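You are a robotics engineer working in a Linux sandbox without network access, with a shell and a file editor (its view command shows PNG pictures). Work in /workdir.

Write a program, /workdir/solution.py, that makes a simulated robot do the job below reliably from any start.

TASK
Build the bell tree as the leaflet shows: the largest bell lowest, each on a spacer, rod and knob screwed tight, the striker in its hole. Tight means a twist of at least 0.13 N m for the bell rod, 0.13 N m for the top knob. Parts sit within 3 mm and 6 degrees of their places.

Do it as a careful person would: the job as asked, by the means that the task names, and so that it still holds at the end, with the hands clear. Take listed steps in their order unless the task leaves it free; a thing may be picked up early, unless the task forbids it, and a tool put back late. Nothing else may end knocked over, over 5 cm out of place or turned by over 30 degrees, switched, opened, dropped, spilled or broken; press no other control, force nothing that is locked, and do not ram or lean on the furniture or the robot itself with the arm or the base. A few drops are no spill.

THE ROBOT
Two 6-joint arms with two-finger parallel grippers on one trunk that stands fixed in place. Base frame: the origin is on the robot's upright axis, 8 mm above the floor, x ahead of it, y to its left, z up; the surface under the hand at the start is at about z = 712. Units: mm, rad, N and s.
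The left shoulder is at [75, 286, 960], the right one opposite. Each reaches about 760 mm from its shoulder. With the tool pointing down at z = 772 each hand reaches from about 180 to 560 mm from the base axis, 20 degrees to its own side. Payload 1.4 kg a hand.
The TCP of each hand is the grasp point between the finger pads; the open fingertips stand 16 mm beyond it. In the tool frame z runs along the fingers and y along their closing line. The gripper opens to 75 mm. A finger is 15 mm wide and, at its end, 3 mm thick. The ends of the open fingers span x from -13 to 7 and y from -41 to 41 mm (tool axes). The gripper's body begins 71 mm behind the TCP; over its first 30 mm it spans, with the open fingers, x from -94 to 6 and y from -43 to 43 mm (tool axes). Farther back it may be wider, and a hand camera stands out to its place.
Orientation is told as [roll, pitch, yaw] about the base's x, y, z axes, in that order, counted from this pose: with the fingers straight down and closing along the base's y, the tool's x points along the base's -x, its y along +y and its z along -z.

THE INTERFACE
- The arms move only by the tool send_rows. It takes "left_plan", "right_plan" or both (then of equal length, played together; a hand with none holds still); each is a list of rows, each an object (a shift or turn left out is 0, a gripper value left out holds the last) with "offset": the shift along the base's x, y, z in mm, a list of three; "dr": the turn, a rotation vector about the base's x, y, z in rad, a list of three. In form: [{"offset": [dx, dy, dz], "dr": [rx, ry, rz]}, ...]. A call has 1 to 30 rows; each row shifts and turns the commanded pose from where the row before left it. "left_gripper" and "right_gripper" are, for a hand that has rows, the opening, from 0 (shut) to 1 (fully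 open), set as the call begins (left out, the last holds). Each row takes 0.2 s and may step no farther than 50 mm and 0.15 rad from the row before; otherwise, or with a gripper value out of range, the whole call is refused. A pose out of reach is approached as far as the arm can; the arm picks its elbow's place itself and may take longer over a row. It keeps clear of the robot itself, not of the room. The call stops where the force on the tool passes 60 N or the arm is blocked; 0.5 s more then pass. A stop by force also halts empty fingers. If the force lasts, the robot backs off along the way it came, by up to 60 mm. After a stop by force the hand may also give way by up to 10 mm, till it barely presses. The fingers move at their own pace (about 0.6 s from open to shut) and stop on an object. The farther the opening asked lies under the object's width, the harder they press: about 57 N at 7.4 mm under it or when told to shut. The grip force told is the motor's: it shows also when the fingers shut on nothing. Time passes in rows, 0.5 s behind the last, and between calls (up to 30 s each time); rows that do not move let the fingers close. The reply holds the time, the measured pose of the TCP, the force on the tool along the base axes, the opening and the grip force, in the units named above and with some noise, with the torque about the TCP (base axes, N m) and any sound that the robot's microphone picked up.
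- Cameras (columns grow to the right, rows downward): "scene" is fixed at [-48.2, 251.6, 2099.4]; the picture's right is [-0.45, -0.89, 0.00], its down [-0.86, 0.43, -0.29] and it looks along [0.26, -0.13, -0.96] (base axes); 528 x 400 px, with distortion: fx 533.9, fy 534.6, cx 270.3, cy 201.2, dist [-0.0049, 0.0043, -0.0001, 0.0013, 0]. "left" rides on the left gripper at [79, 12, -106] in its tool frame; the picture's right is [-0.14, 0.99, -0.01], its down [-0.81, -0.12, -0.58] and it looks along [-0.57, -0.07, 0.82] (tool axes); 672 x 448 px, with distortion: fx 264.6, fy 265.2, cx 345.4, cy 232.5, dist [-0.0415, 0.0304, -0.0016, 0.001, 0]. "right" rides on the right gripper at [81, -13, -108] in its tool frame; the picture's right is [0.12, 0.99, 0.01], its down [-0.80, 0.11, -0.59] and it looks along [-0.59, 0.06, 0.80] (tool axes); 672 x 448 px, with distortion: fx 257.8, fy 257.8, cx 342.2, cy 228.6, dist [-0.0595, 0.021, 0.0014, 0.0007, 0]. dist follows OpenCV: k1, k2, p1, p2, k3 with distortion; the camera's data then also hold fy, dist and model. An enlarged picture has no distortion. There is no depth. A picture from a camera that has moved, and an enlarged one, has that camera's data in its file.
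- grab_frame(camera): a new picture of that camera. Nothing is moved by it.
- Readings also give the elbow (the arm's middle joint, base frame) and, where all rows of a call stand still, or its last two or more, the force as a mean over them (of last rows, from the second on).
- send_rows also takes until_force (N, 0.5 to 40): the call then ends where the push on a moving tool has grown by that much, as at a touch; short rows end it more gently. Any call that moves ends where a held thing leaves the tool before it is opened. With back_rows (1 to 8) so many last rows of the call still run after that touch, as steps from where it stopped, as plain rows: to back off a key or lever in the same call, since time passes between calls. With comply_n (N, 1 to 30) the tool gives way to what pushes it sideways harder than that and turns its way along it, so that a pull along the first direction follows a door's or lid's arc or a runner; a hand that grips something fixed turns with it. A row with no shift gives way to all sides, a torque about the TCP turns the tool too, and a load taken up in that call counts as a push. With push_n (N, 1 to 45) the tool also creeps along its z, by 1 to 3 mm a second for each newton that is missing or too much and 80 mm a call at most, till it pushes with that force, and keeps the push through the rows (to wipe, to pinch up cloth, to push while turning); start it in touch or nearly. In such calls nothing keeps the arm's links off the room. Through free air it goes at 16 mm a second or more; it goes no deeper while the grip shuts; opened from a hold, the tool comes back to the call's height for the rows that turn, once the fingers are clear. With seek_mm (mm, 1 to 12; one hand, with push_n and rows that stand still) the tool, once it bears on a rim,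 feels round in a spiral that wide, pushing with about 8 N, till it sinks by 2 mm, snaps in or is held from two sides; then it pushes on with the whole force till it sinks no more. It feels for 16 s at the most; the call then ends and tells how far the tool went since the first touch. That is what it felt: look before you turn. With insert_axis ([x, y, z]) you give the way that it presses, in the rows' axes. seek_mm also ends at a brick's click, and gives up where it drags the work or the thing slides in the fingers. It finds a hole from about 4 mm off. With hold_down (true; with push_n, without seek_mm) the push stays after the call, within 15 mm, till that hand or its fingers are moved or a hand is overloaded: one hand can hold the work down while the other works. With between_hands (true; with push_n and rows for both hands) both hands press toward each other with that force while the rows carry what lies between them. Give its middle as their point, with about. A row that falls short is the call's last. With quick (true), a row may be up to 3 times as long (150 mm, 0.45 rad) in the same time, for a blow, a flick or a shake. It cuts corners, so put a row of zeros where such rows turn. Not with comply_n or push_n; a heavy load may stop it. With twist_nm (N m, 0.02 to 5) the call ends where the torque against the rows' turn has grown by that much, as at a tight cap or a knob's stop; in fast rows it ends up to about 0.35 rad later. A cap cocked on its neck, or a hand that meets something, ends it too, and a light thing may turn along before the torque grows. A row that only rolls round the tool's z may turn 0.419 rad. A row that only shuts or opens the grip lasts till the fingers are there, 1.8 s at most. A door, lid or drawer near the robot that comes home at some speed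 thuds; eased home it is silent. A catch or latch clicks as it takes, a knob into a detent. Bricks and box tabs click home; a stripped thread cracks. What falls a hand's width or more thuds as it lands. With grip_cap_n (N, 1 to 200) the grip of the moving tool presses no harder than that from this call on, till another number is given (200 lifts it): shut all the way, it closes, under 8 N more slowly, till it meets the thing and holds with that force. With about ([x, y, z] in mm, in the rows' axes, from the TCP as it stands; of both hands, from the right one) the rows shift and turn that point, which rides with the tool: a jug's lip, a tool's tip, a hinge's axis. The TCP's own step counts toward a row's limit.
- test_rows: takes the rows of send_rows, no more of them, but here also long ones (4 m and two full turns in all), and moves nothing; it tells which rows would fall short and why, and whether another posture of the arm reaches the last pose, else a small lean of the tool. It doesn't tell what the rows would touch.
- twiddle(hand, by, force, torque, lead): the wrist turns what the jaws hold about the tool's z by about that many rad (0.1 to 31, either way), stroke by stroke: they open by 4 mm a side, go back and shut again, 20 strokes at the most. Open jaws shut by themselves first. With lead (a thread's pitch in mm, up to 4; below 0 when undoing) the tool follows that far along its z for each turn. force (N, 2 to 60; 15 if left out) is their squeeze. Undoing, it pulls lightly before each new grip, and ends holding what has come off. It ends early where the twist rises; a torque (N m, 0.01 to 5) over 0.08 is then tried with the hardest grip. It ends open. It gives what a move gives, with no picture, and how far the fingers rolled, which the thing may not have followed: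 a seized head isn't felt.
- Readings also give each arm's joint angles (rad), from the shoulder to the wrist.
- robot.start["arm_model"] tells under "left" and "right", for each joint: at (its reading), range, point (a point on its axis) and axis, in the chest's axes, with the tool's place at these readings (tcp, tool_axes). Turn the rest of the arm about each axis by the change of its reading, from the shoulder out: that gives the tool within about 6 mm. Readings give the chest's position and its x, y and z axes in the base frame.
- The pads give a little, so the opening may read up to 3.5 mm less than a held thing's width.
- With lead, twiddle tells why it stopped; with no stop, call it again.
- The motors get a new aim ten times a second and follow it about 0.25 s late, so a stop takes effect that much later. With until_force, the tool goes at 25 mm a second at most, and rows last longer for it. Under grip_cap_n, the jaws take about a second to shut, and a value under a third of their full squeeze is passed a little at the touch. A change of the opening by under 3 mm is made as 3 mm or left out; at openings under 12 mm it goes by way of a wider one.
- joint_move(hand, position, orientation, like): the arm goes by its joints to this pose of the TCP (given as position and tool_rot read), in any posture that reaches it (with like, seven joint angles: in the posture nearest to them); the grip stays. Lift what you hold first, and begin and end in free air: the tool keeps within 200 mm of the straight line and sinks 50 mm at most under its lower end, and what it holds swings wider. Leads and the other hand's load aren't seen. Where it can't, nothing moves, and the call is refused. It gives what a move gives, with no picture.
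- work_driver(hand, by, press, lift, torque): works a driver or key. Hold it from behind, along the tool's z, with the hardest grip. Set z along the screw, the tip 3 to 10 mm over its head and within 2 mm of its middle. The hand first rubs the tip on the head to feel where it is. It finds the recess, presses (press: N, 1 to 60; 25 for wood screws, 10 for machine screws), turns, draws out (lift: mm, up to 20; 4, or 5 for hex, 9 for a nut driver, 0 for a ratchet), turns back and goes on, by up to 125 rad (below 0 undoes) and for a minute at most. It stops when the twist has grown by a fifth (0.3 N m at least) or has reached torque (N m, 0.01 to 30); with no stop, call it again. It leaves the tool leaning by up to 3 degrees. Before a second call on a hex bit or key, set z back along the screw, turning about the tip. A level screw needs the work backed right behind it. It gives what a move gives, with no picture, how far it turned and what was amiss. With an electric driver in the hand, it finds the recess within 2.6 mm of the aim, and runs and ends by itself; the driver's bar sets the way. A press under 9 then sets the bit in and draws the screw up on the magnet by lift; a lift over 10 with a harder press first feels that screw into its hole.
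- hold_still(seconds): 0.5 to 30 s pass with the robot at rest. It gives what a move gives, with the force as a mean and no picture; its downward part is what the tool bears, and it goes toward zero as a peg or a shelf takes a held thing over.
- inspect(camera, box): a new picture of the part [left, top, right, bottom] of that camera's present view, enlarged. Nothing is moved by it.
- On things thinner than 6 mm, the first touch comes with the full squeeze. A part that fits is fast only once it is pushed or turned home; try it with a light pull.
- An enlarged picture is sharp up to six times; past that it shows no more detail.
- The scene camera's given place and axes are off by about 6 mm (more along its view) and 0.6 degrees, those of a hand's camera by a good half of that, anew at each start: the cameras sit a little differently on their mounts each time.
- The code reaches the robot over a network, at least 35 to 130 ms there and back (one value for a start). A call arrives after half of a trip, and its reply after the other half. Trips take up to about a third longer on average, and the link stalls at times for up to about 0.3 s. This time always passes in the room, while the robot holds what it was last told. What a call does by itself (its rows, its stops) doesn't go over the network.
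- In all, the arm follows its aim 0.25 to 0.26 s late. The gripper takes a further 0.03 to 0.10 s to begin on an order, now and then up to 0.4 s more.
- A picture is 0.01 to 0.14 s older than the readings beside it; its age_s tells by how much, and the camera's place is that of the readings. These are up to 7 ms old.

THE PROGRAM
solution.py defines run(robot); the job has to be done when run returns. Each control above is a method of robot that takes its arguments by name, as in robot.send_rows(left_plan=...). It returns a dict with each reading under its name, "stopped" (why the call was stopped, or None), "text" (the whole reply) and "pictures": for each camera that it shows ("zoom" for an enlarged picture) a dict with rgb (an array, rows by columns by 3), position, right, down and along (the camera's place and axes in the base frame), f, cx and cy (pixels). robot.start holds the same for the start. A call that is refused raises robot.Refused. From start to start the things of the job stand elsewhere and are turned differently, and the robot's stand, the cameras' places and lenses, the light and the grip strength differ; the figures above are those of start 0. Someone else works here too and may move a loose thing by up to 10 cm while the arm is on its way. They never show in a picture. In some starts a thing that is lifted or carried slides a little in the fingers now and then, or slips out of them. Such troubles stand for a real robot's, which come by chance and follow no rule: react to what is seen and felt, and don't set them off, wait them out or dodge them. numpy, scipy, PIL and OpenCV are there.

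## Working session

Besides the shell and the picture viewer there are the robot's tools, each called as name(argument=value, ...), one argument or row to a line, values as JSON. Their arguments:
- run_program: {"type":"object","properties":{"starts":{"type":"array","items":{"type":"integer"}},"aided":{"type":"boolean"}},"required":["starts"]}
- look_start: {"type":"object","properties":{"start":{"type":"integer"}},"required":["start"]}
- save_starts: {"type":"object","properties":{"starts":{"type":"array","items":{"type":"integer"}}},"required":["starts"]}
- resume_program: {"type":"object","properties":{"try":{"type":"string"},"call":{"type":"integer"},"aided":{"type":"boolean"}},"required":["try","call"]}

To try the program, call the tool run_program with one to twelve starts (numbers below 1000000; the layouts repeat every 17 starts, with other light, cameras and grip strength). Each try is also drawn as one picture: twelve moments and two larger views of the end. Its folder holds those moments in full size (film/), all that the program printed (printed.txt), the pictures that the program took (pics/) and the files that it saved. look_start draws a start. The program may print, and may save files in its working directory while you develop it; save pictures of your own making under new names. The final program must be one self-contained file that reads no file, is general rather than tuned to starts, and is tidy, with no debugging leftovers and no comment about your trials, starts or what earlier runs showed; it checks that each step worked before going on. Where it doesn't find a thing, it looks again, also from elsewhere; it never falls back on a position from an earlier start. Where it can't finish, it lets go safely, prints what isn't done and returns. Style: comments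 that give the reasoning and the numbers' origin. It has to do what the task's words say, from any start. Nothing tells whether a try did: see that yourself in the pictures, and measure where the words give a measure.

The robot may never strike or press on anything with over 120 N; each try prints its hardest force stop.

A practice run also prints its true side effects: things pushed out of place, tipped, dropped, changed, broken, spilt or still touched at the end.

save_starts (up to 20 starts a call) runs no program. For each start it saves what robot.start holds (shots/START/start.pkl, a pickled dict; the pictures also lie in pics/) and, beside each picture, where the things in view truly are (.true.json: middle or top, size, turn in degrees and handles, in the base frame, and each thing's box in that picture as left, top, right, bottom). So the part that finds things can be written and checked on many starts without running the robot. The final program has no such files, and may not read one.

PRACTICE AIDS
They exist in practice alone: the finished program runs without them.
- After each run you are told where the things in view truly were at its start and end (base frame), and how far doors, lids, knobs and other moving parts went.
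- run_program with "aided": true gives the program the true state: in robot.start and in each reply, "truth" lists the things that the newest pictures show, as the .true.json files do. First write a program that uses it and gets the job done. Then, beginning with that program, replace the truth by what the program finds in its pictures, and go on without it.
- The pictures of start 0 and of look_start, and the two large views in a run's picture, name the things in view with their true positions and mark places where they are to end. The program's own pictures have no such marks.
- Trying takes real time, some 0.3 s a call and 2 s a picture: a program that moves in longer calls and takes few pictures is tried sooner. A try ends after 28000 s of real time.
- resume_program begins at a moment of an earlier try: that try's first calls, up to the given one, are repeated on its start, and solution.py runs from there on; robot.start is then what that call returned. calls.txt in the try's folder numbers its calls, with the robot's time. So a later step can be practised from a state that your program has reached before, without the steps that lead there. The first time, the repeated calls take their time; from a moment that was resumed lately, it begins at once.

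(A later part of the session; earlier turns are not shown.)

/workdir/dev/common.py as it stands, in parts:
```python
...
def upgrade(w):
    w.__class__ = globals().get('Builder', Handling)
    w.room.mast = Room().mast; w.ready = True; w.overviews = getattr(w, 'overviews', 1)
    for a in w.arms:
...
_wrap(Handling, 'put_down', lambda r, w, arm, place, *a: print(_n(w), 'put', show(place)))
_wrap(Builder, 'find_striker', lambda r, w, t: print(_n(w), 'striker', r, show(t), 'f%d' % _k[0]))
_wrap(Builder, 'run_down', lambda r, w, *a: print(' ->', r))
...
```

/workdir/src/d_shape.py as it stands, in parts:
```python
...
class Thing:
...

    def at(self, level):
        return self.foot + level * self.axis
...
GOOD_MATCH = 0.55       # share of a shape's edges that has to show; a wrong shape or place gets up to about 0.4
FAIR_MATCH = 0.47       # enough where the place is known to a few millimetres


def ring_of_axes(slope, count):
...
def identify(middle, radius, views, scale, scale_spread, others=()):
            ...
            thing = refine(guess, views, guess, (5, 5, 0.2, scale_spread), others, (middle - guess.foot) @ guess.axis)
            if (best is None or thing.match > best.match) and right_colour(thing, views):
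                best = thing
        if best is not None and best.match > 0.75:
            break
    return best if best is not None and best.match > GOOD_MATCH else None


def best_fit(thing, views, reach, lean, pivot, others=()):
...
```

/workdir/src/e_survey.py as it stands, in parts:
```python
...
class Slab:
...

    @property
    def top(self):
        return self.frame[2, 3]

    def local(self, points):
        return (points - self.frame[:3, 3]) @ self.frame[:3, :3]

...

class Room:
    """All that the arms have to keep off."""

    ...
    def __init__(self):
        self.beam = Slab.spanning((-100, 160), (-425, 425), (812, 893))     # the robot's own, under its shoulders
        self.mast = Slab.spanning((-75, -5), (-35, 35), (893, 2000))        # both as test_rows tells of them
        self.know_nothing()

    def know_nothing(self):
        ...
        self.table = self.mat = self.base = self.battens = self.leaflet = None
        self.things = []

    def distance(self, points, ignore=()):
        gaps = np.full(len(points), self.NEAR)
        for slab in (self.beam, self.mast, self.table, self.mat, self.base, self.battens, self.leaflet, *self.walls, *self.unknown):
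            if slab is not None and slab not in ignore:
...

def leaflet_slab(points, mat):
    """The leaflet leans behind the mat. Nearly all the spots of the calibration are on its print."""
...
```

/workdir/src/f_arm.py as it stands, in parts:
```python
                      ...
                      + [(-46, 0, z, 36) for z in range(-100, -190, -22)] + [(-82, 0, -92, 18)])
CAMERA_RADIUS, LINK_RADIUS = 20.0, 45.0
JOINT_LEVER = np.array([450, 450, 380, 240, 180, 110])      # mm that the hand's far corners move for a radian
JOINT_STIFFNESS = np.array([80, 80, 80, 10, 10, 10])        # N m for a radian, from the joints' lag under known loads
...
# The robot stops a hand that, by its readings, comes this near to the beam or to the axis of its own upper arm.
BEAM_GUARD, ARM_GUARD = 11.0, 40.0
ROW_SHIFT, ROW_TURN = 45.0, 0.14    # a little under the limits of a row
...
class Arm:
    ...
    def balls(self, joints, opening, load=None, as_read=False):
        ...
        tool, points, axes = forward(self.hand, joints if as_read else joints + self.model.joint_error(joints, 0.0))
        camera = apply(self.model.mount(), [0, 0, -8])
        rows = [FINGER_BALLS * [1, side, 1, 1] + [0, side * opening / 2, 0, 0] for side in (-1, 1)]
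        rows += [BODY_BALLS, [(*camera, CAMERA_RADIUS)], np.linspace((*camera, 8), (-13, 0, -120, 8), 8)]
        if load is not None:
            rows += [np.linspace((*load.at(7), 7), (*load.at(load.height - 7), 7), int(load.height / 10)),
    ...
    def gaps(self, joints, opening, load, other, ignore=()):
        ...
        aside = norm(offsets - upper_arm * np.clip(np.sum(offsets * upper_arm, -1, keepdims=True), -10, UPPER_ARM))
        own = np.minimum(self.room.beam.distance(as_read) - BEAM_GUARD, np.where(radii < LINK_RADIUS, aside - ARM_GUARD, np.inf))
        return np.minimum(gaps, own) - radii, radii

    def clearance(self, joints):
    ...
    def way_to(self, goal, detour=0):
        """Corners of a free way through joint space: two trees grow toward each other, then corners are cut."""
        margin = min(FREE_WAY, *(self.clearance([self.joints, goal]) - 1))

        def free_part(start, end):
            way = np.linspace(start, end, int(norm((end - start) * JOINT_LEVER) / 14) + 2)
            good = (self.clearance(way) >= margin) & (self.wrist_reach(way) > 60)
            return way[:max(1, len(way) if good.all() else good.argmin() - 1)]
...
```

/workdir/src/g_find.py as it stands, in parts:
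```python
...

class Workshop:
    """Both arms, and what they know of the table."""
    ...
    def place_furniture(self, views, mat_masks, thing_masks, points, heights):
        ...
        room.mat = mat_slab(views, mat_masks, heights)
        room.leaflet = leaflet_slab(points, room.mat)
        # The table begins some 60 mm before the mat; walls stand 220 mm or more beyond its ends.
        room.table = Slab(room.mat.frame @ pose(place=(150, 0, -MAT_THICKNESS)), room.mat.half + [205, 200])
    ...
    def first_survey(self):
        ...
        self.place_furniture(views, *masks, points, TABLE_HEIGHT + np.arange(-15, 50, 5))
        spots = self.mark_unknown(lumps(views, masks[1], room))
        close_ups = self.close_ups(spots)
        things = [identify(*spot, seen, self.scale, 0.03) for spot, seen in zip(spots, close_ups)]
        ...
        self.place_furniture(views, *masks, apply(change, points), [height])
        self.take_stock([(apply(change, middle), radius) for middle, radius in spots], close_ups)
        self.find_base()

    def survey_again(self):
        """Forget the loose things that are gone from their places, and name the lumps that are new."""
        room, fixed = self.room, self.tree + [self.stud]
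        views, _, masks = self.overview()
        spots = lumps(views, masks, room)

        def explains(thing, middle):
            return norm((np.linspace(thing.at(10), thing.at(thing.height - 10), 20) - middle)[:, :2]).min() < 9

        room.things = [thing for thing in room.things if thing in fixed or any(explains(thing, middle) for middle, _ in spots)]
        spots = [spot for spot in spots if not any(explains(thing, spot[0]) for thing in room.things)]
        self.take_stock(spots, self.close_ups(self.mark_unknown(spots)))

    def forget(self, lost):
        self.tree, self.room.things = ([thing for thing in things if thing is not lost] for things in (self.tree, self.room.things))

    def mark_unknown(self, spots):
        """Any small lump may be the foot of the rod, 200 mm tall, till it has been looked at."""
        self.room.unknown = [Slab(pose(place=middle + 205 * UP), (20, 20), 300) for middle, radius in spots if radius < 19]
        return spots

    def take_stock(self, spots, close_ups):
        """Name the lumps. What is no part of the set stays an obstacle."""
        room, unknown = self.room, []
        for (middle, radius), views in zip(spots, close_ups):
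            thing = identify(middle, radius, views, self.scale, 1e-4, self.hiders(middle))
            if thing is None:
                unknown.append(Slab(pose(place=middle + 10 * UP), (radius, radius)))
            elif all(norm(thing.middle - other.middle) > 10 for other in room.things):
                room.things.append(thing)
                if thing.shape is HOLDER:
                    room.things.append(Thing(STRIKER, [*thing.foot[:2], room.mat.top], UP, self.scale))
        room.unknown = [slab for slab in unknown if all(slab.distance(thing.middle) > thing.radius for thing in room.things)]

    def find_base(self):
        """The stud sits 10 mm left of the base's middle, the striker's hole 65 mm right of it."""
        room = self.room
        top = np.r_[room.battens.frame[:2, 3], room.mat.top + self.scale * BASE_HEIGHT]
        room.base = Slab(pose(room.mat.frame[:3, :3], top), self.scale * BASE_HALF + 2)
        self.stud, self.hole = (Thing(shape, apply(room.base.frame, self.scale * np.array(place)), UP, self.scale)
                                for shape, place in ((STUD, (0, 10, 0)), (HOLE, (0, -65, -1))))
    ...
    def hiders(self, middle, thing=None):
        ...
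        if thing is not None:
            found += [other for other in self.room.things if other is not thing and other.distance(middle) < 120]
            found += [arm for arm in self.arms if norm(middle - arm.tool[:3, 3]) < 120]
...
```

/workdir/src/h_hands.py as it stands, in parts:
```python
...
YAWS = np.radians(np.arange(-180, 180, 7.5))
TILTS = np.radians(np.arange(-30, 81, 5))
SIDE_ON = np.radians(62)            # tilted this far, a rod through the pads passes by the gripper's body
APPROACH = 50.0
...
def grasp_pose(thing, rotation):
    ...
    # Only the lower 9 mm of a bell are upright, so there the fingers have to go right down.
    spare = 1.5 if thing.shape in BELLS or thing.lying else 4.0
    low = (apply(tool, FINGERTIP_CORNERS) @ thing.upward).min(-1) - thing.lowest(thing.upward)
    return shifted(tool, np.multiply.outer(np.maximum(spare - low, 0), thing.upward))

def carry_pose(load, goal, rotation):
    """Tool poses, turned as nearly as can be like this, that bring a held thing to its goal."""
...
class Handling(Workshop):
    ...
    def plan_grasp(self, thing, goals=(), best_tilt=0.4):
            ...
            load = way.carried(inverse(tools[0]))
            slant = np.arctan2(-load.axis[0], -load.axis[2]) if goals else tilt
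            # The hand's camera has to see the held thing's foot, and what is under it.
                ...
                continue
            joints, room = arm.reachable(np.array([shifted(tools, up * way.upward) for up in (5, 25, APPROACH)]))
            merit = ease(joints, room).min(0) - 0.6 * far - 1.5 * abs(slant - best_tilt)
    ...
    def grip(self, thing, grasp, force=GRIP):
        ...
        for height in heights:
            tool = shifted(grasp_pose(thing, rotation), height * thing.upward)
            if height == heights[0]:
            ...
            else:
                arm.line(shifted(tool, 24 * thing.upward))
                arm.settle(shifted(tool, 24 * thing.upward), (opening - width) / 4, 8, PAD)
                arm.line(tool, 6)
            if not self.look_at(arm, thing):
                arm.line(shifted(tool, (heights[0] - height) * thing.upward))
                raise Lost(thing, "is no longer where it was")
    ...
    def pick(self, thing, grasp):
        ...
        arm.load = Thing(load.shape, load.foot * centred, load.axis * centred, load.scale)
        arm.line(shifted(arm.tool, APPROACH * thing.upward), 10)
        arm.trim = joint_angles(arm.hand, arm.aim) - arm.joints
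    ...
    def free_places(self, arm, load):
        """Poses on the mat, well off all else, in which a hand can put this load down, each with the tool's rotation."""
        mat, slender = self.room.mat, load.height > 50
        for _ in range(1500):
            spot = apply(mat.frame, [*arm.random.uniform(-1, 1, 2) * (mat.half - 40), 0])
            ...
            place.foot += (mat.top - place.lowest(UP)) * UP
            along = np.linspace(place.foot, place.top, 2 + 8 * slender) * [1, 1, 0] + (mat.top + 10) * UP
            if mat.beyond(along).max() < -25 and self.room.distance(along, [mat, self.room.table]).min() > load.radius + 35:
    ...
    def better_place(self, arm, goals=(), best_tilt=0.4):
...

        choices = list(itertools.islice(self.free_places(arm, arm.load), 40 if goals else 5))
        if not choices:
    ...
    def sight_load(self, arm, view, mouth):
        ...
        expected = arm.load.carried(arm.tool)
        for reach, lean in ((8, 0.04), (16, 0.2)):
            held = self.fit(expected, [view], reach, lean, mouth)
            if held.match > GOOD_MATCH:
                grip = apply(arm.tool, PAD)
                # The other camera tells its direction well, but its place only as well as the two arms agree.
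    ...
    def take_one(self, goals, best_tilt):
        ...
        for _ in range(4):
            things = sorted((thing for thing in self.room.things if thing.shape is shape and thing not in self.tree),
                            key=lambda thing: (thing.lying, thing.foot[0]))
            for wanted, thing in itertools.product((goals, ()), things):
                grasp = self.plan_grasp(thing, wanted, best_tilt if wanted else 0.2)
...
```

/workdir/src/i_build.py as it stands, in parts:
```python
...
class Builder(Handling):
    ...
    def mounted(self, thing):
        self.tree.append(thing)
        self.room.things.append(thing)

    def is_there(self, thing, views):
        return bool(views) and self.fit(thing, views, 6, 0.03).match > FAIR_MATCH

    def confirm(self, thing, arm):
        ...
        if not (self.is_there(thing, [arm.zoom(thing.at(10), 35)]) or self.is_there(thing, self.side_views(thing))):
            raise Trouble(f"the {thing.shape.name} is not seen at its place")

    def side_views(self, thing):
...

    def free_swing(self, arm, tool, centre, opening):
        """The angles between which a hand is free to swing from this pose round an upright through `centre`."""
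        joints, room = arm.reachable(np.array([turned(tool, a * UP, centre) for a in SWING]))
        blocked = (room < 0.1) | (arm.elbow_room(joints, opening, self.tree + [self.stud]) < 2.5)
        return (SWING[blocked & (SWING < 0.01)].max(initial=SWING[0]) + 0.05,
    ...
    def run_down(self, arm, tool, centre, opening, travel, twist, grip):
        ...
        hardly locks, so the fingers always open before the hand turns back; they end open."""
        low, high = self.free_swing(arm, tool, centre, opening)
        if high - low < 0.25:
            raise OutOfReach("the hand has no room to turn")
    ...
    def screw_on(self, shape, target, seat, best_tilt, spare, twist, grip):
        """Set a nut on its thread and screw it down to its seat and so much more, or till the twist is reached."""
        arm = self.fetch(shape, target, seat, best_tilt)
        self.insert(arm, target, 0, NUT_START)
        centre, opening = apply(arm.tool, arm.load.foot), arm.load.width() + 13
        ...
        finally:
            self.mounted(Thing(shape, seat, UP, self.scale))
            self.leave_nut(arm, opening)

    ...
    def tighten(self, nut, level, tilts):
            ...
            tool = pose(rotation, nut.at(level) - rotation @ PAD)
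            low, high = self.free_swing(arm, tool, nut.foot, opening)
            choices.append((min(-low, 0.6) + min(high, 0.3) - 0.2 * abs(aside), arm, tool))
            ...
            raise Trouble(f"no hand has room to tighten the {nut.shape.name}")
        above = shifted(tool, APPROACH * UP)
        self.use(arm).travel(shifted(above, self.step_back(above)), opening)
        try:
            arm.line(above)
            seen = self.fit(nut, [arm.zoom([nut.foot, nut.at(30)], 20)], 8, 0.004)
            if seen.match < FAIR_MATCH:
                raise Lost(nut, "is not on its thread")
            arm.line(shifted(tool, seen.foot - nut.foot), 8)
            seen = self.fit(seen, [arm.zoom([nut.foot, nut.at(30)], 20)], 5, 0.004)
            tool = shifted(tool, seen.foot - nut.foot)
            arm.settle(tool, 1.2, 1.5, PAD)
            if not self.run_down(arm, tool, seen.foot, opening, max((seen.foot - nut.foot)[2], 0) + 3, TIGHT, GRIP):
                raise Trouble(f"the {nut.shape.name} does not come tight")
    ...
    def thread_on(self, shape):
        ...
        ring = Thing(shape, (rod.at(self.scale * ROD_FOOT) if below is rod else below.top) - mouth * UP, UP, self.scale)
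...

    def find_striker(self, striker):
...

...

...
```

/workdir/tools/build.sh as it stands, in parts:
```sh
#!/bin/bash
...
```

View /workdir/my/a.png

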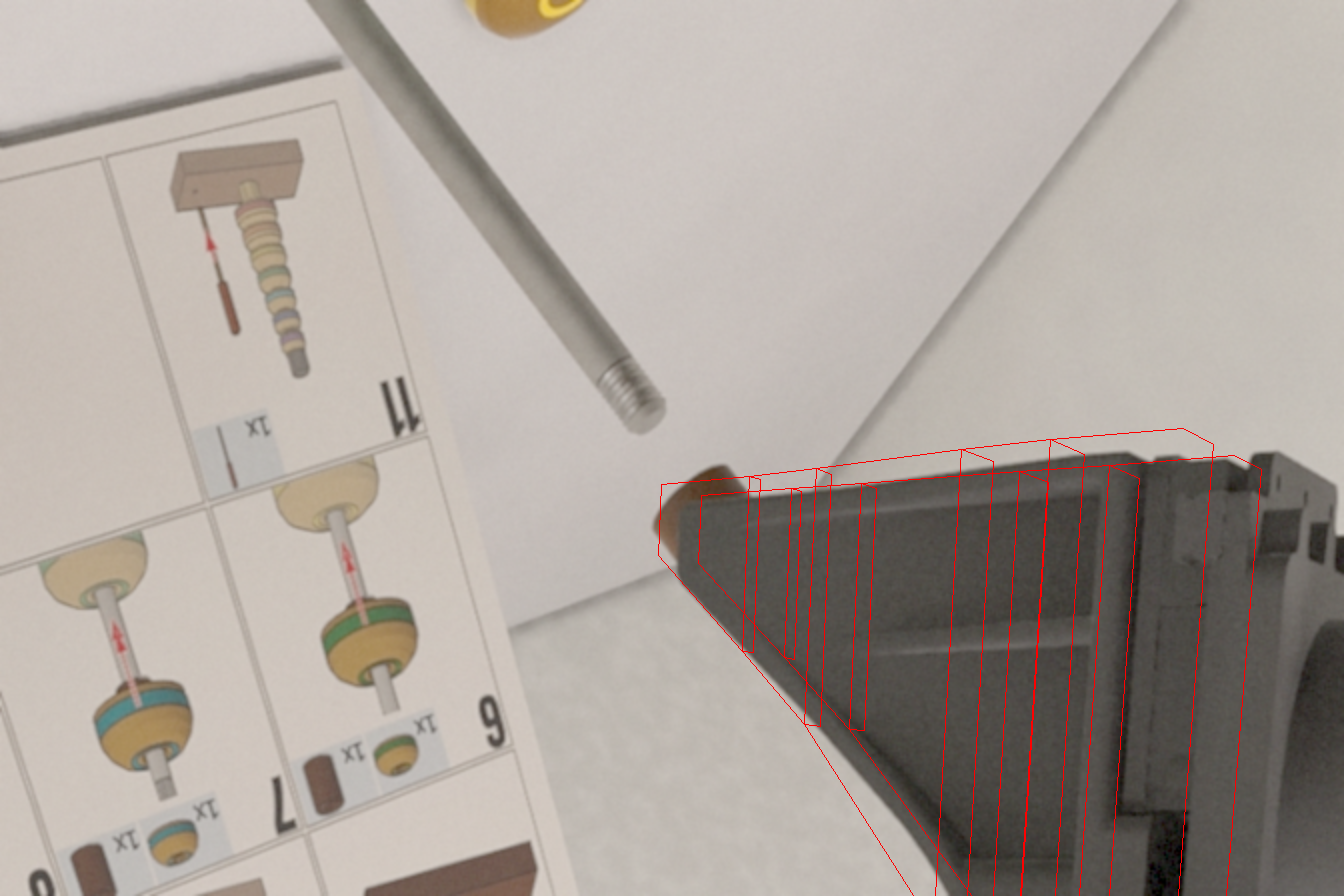

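```bash
cd /workdir && cat > tools/ed.py <<'EOF'
def sub(p,*pairs):
    p='/workdir/'+p; s=open(p).read()
    for a,b in zip(pairs[::2],pairs[1::2]):
        assert s.count(a)==1,(p,s.count(a),a[:80]); s=s.replace(a,b)
    open(p,'w').write(s)
def between(p,a,b,new):
    p='/workdir/'+p; s=open(p).read(); i=s.index(a); j=s.index(b,i) if b else len(s); open(p,'w').write(s[:i]+new+s[j:])
EOF
cd tools && python3 - <<'EOF'
from ed import *
sub('src/d_shape.py','''            if (best is None or thing.match > best.match) and right_colour(thing, views):
                best = thing
''','''            if (best is None or thing.match > best.match) and right_colour(thing, views):
                best = thing
        if best is not None and best.shape in BELLS and 0.35 < best.match < SURE_MATCH:
            # All bells have the same top, which alone gives a fair match: try every size under it.
            sizes = [Thing(shape, best.foot, best.axis, best.scale) for shape in BELLS]
            best = max((refine(size, views, size, (5, 5, 0.2, scale_spread), others) for size in sizes), key=lambda fit: fit.match)
''',"best.match > 0.75:","best.match > SURE_MATCH:",
'''FAIR_MATCH = 0.47       # enough where the place is known to a few millimetres
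''','''FAIR_MATCH = 0.47       # enough where the place is known to a few millimetres
SURE_MATCH = 0.74       # beyond what a shape gets that is only partly right
''')
sub('src/e_survey.py','''class Room:
''','''# The robot's own beam under its shoulders, as its cameras show it; on it stand the arms' feet and a mast.
BEAM = Slab.spanning((-100, 162), (-425, 425), (797, 865))
ON_BEAM = [Slab.spanning((-75, -5), (-35, 35), (865, 2000)), *(Slab(pose(place=foot), (42, 42)) for foot in ARM_FOOT.values())]


class Room:
''','''        self.beam = Slab.spanning((-100, 160), (-425, 425), (812, 893))     # the robot's own, under its shoulders
        self.mast = Slab.spanning((-75, -5), (-35, 35), (893, 2000))        # both as test_rows tells of them
''','',"        self.things = []\n","        self.beam, self.things = BEAM, []\n","(self.beam, self.mast, self.table","(self.beam, *ON_BEAM, self.table",
'''def leaflet_slab(''','''def beam_slab(views):
    """The calibrated arms may be a centimetre off against the beam. Its front edges show dark against the table."""
    moves = np.array([pose(turn(yaw * UP), (x, 0, 0)) for x in range(-24, 25, 2) for yaw in np.linspace(-0.06, 0.06, 25)])
    edges = apply(BEAM.frame, box_corners(BEAM.half[:1], np.linspace(-380, 380, 20), (0, -BEAM.depth)))
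    votes = 0
    for view in views:
        light, free = view.tones.mean(2), np.float32(~gripper_mask(view, 3))
        inner, outer = (view.project(apply(moves, edges + [x, 0, 0])) for x in (-2, 2))
        votes += np.sum(view.inside(inner) * sample(free, inner) * np.tanh((sample(light, outer) - sample(light, inner)) / 20), 1)
    return Slab(moves[votes.argmax()] @ BEAM.frame, BEAM.half, BEAM.depth)


def leaflet_slab(''')
sub('src/f_arm.py','''CAMERA_RADIUS, LINK_RADIUS = 20.0, 45.0
''','''CAMERA_BALLS = box_corners((-4.5, 4.5), (-4.5, 4.5), (-13, -6))     # a cube of 22 mm, in the camera's axes
STALK_BALLS, CAMERA_BALL_RADIUS, LINK_RADIUS = 8, 9.0, 45.0
''','''BEAM_GUARD, ARM_GUARD = 11.0, 40.0''','''BEAM_GUARD, ARM_GUARD = 10.0, 40.0''',
'''        camera = apply(self.model.mount(), [0, 0, -8])
        rows = [FINGER_BALLS * [1, side, 1, 1] + [0, side * opening / 2, 0, 0] for side in (-1, 1)]
        rows += [BODY_BALLS, [(*camera, CAMERA_RADIUS)], np.linspace((*camera, 8), (-13, 0, -120, 8), 8)]
''','''        camera = apply(self.model.mount(), CAMERA_BALLS)
        rows = [(*middle, CAMERA_BALL_RADIUS) for middle in (*camera, *np.linspace(camera.mean(0), (-13, 0, -120), STALK_BALLS))]
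        rows += [FINGER_BALLS * [1, side, 1, 1] + [0, side * opening / 2, 0, 0] for side in (-1, 1)] + [BODY_BALLS]
''','''        own = np.minimum(self.room.beam.distance(as_read) - BEAM_GUARD, np.where(radii < LINK_RADIUS, aside - ARM_GUARD, np.inf))
        return np.minimum(gaps, own) - radii, radii
''','''        gaps = np.minimum(gaps, np.where(radii < LINK_RADIUS, aside - ARM_GUARD, np.inf))
        guarded = np.arange(len(radii)) >= len(CAMERA_BALLS) + STALK_BALLS     # the camera only has to miss the true beam
        return np.minimum(gaps, np.where(guarded, BEAM.distance(as_read) - BEAM_GUARD, np.inf)) - radii, radii
''','''        margin = min(FREE_WAY, *(self.clearance([self.joints, goal]) - 1))

        def free_part(start, end):
            way = np.linspace(start, end, int(norm((end - start) * JOINT_LEVER) / 14) + 2)
''','''        ends = np.array([self.joints, goal])
        room_at_ends = self.clearance(ends) - 2

        def free_part(start, end):
            way = np.linspace(start, end, int(norm((end - start) * JOINT_LEVER) / 14) + 2)
            # Near an end that is in a tight spot, where the arm goes slowly, less room has to do.
            margin = np.minimum(FREE_WAY, (room_at_ends + 0.1 * cdist(way * JOINT_LEVER, ends * JOINT_LEVER)).min(1))
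''')
between('src/g_find.py','    def survey_again(self):','    def find_base(self):','''    def survey_again(self):
        """Look the table over for things that have moved."""
        views, _, masks = self.overview()
        self.look_again(lumps(views, masks, self.room))

    def look_again(self, spots):
        """Take new close-ups of the lumps that no known thing explains, and of the loose things that are in doubt.
        These stay obstacles till the close-ups have shown that they are gone."""
        room = self.room
        doubtful = [thing for thing in self.loose_things() if thing.shape is not HOLDER and (
            thing.match < (GOOD_MATCH if thing.slender else SURE_MATCH) or not any(explains(thing, spot) for spot in spots))]
        doubtful = [thing for thing in doubtful if not (thing.slender and self.find_slender(thing))]
        sure = [thing for thing in room.things if thing not in doubtful]
        spots = [spot for spot in spots if not any(explains(thing, spot) for thing in sure)]
        places = spots + [(thing.at(10), thing.radius) for thing in doubtful if not any(explains(thing, spot) for spot in spots)]
        self.mark_unknown(spots)
        close_ups = self.close_ups(places)
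        room.things = sure
        self.take_stock(places, close_ups)
        self.mark_unknown(spots)

    def loose_things(self, shape=None):
        return [thing for thing in self.room.things if thing not in self.tree + [self.stud] and shape in (None, thing.shape)]

    def find_slender(self, thing):
        return self.locate(thing, self.close_ups([(thing.at(70), 55)], slopes=(0.7, 1.2))[0], 10, 0.08, 70)

    def missing(self):
        parts = collections.Counter([ROD, KNOB, STRIKER, *BELLS, *[SPACER] * len(BELLS)])
        return parts - collections.Counter(thing.shape for thing in self.room.things)

    def mark_unknown(self, spots):
        """A lump that is no known thing is an obstacle. While the rod or the striker is missing, any small one may
        be its foot, and so be 200 mm tall."""
        tall = any(shape in self.missing() for shape in (ROD, STRIKER))
        self.room.unknown = [Slab(pose(place=middle + 205 * UP), (20, 20), 300) if tall and radius < 19
                             else Slab(pose(place=middle + 10 * UP), (radius, radius)) for middle, radius in spots
                             if all(thing.distance(middle) > radius for thing in self.room.things)]

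    def take_stock(self, spots, close_ups):
        """Name the lumps."""
        room = self.room
        for (middle, radius), views in zip(spots, close_ups):
            thing = identify(middle, radius, views, self.scale, 1e-4, self.hiders(middle))
            if thing is not None and all(norm(thing.middle - other.middle) > 10 for other in room.things):
                room.things.append(thing)
                if thing.shape is HOLDER:
                    room.things.append(Thing(STRIKER, [*thing.foot[:2], room.mat.top], UP, self.scale))
                    room.things[-1].match = thing.match

''')
sub('src/g_find.py','''class Workshop:''','''def explains(thing, spot):
    """Whether a lump lies on a thing's axis, seen from above."""
    return norm((np.linspace(thing.at(10), thing.at(thing.height - 10), 20) - spot[0])[:, :2]).min() < 9


class Workshop:''','''        spots = self.mark_unknown(lumps(views, masks[1], room))
''','''        spots = lumps(views, masks[1], room)
        self.mark_unknown(spots)
''','''        self.take_stock([(apply(change, middle), radius) for middle, radius in spots], close_ups)
        self.find_base()
''','''        self.take_stock([(apply(change, middle), radius) for middle, radius in spots], close_ups)
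        spots = lumps(views, masks[1], room)
        self.mark_unknown(spots)
        self.find_base()
        self.look_again(spots)
        for _ in range(2):
            if self.missing():
                self.survey_again()
''','''        room.leaflet = leaflet_slab(points, room.mat)
''','''        room.beam, room.leaflet = beam_slab(views), leaflet_slab(points, room.mat)
''','''if other is not thing and other.distance(middle) < 120]''','''if not other.same_as(thing) and other.distance(middle) < 120]''')
sub('src/d_shape.py','''    @property
    def upward(self):''','''    @property
    def slender(self):
        return self.shape in (ROD, STRIKER)

    @property
    def upward(self):''','''    def at(self, level):''','''    def same_as(self, other):
        return self.shape is other.shape and norm(self.middle - other.middle) < 10

    def at(self, level):''')
sub('src/h_hands.py',"TILTS = np.radians(np.arange(-30, 81, 5))\n","TILTS = np.radians(np.arange(-60, 81, 5))\nBACK_TILT = np.radians(-22)         # tilted back much farther, the fingers' backs meet a level ground\n",
'''    spare = 1.5 if thing.shape in BELLS or thing.lying else 4.0
''','''    # A standing spacer is taken high, so that its foot shows under the fingers.
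    spare = max(1.5, thing.width(UP) / 2 - 5.5) if thing.lying else {SPACER: 6.0, KNOB: 4.0}.get(thing.shape, 1.5)
''','''def carry_pose(''','''def lifted(tool, by):
    """Raise a hand as steeply as it can without moving along its closing line."""
    return shifted(tool, by * unit(UP - tool[..., :3, 1] * tool[..., 2:3, 1]))


def slant_of(load):
    """The tilt of a hand that holds this load upright."""
    return np.arctan2(-load.axis[0], -load.axis[2])


def carry_pose(''',"slant = np.arctan2(-load.axis[0], -load.axis[2]) if goals else tilt","slant = slant_of(load) if goals else tilt",
"[shifted(tools, up * way.upward) for up in (5, 25, APPROACH)]","[lifted(tools, up) for up in (4, 25, APPROACH)]",
"tool = shifted(grasp_pose(thing, rotation), height * thing.upward)","tool = lifted(grasp_pose(thing, rotation), height)",
'''                arm.line(shifted(tool, 24 * thing.upward))
                arm.settle(shifted(tool, 24 * thing.upward), ''','''                arm.line(lifted(tool, 24))
                arm.settle(lifted(tool, 24), ''',"arm.line(shifted(tool, (heights[0] - height) * thing.upward))","arm.line(lifted(tool, heights[0] - height))",
"        arm.line(shifted(arm.tool, APPROACH * thing.upward), 10)","        arm.line(lifted(arm.tool, APPROACH), 10)",
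"        mat, slender = self.room.mat, load.height > 50\n","        mat = self.room.mat\n","2 + 8 * slender","2 + 8 * load.slender",
'''        choices = list(itertools.islice(''','''        if arm.load.shape in BELLS:     # one that was taken leaning is set down leaning, and tips flat by itself
            arm.load = arm.load.carried(turned(pose(), [0, max(BACK_TILT - slant_of(arm.load), 0), 0], arm.load.middle))
        choices = list(itertools.islice(''',
'''            things = sorted((thing for thing in self.room.things if thing.shape is shape and thing not in self.tree),
                            key=lambda thing: (thing.lying, thing.foot[0]))
''','''            things = sorted(self.loose_things(shape), key=lambda thing: (thing.lying, thing.foot[0]))
''','''        for reach, lean in ((8, 0.04), (16, 0.2)):
            held = self.fit(expected, [view], reach, lean, mouth)
            if held.match > GOOD_MATCH:
''','''        for reach, lean, enough in ((8, 0.04, GOOD_MATCH if view.hand == arm.hand else FAIR_MATCH), (16, 0.2, GOOD_MATCH)):
            held = self.fit(expected, [view], reach, lean, mouth)
            if held.match > enough:
''')
sub('src/i_build.py','''        self.tree.append(thing)
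        self.room.things.append(thing)
''','''        self.tree.append(thing)
        self.room.things = [other for other in self.room.things if not other.same_as(thing)] + [thing]

    def distrust(self, lost):
        lost.match, self.tree = 0.0, [thing for thing in self.tree if thing is not lost]
''','''            raise Trouble(f"the {thing.shape.name} is not seen at its place")
''','''            raise Lost(thing, "is not seen at its place")

    def found_in_place(self, thing):
        """A part that slipped out of the fingers over its place may have got there by itself."""
        return self.second_try and self.holding() is None and self.is_there(thing, self.side_views(thing))
''',"    def free_swing(self, arm, tool, centre, opening):","    def free_swing(self, arm, tool, centre, opening, gap):",
"self.tree + [self.stud]) < 2.5)","self.tree + [self.stud]) < gap)",
"        low, high = self.free_swing(arm, tool, centre, opening)\n","        low, high = self.free_swing(arm, tool, centre, opening, 1.5)\n",
"self.free_swing(arm, tool, nut.foot, opening)","self.free_swing(arm, tool, nut.foot, opening, 4.5)",
'''        arm = self.fetch(shape, target, seat, best_tilt)
''','''        nut = Thing(shape, seat, UP, self.scale)
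        if self.found_in_place(nut):
            self.mounted(nut)
            return False
        arm = self.fetch(shape, target, seat, best_tilt)
''',"            self.mounted(Thing(shape, seat, UP, self.scale))\n","            self.mounted(nut)\n",
'''        # One that slipped out of the fingers over the rod may have found its place by itself.
        if not (self.second_try and self.holding() is None and self.is_there(ring, self.side_views(ring))):
''','''        if not self.found_in_place(ring):
''','''    def find_striker(self, striker):
        return self.locate(striker, self.close_ups([(striker.at(80), 50)], slopes=(0.7, 1.2))[0], 10, 0.08, 70)

''','',"self.holding() is None and self.find_striker(striker))","self.holding() is None and self.find_slender(striker))",
'''            for loose in self.room.things:
                if loose.shape is STRIKER:
                    self.find_striker(loose)
''','''            for loose in self.loose_things(STRIKER):
                self.find_slender(loose)
''',"if not self.find_striker(striker) or","if not self.find_slender(striker) or","self.forget(trouble.thing)","self.distrust(trouble.thing)")
between('src/i_build.py','        above = shifted(tool, APPROACH * UP)\n','            if not self.run_down(arm, tool, seen.foot','''        above = shifted(tool, APPROACH * UP)
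        self.use(arm).travel(shifted(above, self.step_back(above)), opening)
        seen = self.fit(nut, [arm.zoom([nut.foot, nut.at(30)], 20)], 9, 0.004)
        if seen.match < FAIR_MATCH:
            self.confirm(nut, arm.other)
            raise Trouble(f"the {arm.hand} camera does not show the {nut.shape.name}")
        try:
            tool = shifted(tool, seen.foot - nut.foot)
            arm.line(shifted(tool, 30 * UP))
            arm.line(tool, 8)
            arm.settle(tool, 1.2, 1.5, PAD)
''')
sub('dev/common.py',"_wrap(Builder, 'find_striker'","_wrap(Workshop, 'find_slender'","w.room.mast = Room().mast; ","")
EOF
cd .. && tools/build.sh && cat > tools/t_plan.py <<'EOF'
from offw import *
def goals_for(w,shape):
    rod=w.tree[0]; return [Thing(shape,f,UP,w.scale) for f in (rod.top+40*UP,rod.top-(96 if shape is not KNOB else 5)*UP)]
def test(w,th,label):
    t0=time.time(); goals=goals_for(w,th.shape); g=w.plan_grasp(th,goals,.7); out='direct'
    if not g:
        g=w.plan_grasp(th,(),.2); out='reloc' if g else 'NONE'
        if g:
            arm=g.arm; tool=grasp_pose(g.way,g.rotation); arm.load=g.way.carried(inverse(tool)); s0=slant_of(arm.load)
            gaps,r=arm.gaps(arm.model.read_joints(tool),g.opening,None,arm.other.bulk(),[th]); out+=' cam %.1f rest %.1f'%(gaps[0,:16].min(),gaps[0,16:].min())
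            w.room.things.remove(th)
            try: p,R=w.better_place(arm,goals,.7); g2=w.plan_grasp(p,goals,.7); out+=' slant %.0f>%.0f then %s'%(np.degrees(s0),np.degrees(slant_of(arm.load)),g2 and round(g2.merit,1))
            except Trouble as e: out+=str(e)
            arm.load=None; w.room.things.append(th)
    print(' ',label,out,g and '%s m%.1f yaw %.0f tilt %.0f'%(g.arm.hand,g.merit,np.degrees(np.arctan2(-g.rotation[0,1],g.rotation[1,1])),np.degrees(np.arctan2(-g.rotation[2,0],-g.rotation[2,2]))),'%.0fs'%(time.time()-t0),flush=True)
if __name__=='__main__':
  for run in ('035_start85','035_start86','035_start87','035_start90'):
    w=loadw(run,first(run)); vs=overviews(w,run)[0]; T=inverse(to_truth(w,int(run[-2:]))); w.room.beam=beam_slab(vs); M=w.room.beam.frame@inverse(BEAM.frame)
    print(run,'beam',M[0,3],np.degrees(turn_vector(M[:3,:3])[2]),'truth',T[0,3],np.degrees(turn_vector(T[:3,:3])[2]))
    w.room.things.remove(find(w,ROD)[0]); w.mounted(Thing(ROD,w.stud.foot,UP,w.scale)); w.room.unknown=[]
    for th in list(w.loose_things()):
        if th.foot[0]<245 and th.shape is not HOLDER: test(w,th,show(th))
    if run[-2:] in ('86','90'):
      for y in (330,420,480):
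        mat=w.room.mat; p=apply(mat.frame,[-mat.half[0]-7,y-mat.frame[1,3]+20,-4]); th=Thing(BELLS[3],p,mat.frame[:3,:3]@[-.44,0,.9],w.scale); w.room.things.append(th)
        test(w,th,'synthetic true x %.0f y %.0f'%tuple(apply(inverse(T),th.middle)[:2])); w.room.things.remove(th)
EOF
python3 tools/t_plan.py
```

```text
035_start85 beam -4.0 1.4323944878270582 truth -2.5585676952511527 1.3650470938425265
  orange 0.89 [218.9, 226.6, 729.8] 0.3 direct right m3.9 yaw 143 tilt 45 0s
  green  0.91 [235.0, 75.4, 730.5] 0.1 direct left m4.5 yaw -112 tilt 45 0s
  knob 0.68 [190.7, 40.0, 728.7] 89.1 NONE None 1s
  spacer 0.85 [224.9, -340.0, 731.7] 0.3 reloc cam 12.4 rest 6.9 slant -10>-10 then 5.0 right m3.3 yaw 53 tilt -10 7s
035_start86 beam -6.0 1.4323944878270582 truth -4.079172673334902 1.5788237551166748
  orange 0.92 [206.0, 147.0, 725.5] 0.2 direct right m1.7 yaw 165 tilt 45 0s
  green  0.89 [189.6, 253.1, 725.8] 0.2 reloc cam 4.8 rest 0.9 slant -20>-20 then 5.0 left m3.1 yaw -15 tilt -20 5s
  synthetic true x 181 y 321 reloc cam 2.8 rest -0.6 slant -50>-22 then 5.0 left m1.3 yaw -6 tilt -25 5s
  synthetic true x 171 y 411 reloc cam 1.8 rest -0.1 slant -50>-22 then 5.0 left m0.6 yaw 28 tilt -26 5s
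  synthetic true x 165 y 471 reloc cam 8.1 rest 2.4 slant -15>-15 then 5.0 left m3.2 yaw 28 tilt 9 5s
035_start87 beam 12.0 2.2918311805232934 truth 11.672621277806048 1.8974541508836111
  teal b 0.56 [241.6, 134.9, 732.5] 25.2 direct right m3.5 yaw 159 tilt 36 0s
035_start90 beam -10.0 0.0 truth -6.722906081914736 -0.23514492880454382
  orange 0.88 [229.0, 325.8, 738.0] 25.7 reloc cam 7.2 rest 1.8 slant -40>-22 then 5.0 left m2.6 yaw 21 tilt -15 4s
  synthetic true x 228 y 334 NONE None 1s
  synthetic true x 219 y 423 reloc cam 4.1 rest 1.1 slant -40>-22 then 5.0 left m2.5 yaw -13 tilt -15 4s
  synthetic true x 213 y 483 direct left m1.5 yaw 106 tilt 10 0s
```

```bash
cd /workdir && ls && wc -l src/*.py
```

```text
__pycache__
core.py
dev
lib0.py
my
pics
runs
shots
solution.py
src
start0
tools
   162 src/a_geom.py
    77 src/b_view.py
   207 src/c_calib.py
   347 src/d_shape.py
   178 src/e_survey.py
   284 src/f_arm.py
   270 src/g_find.py
   302 src/h_hands.py
   274 src/i_build.py
  2101 total
```

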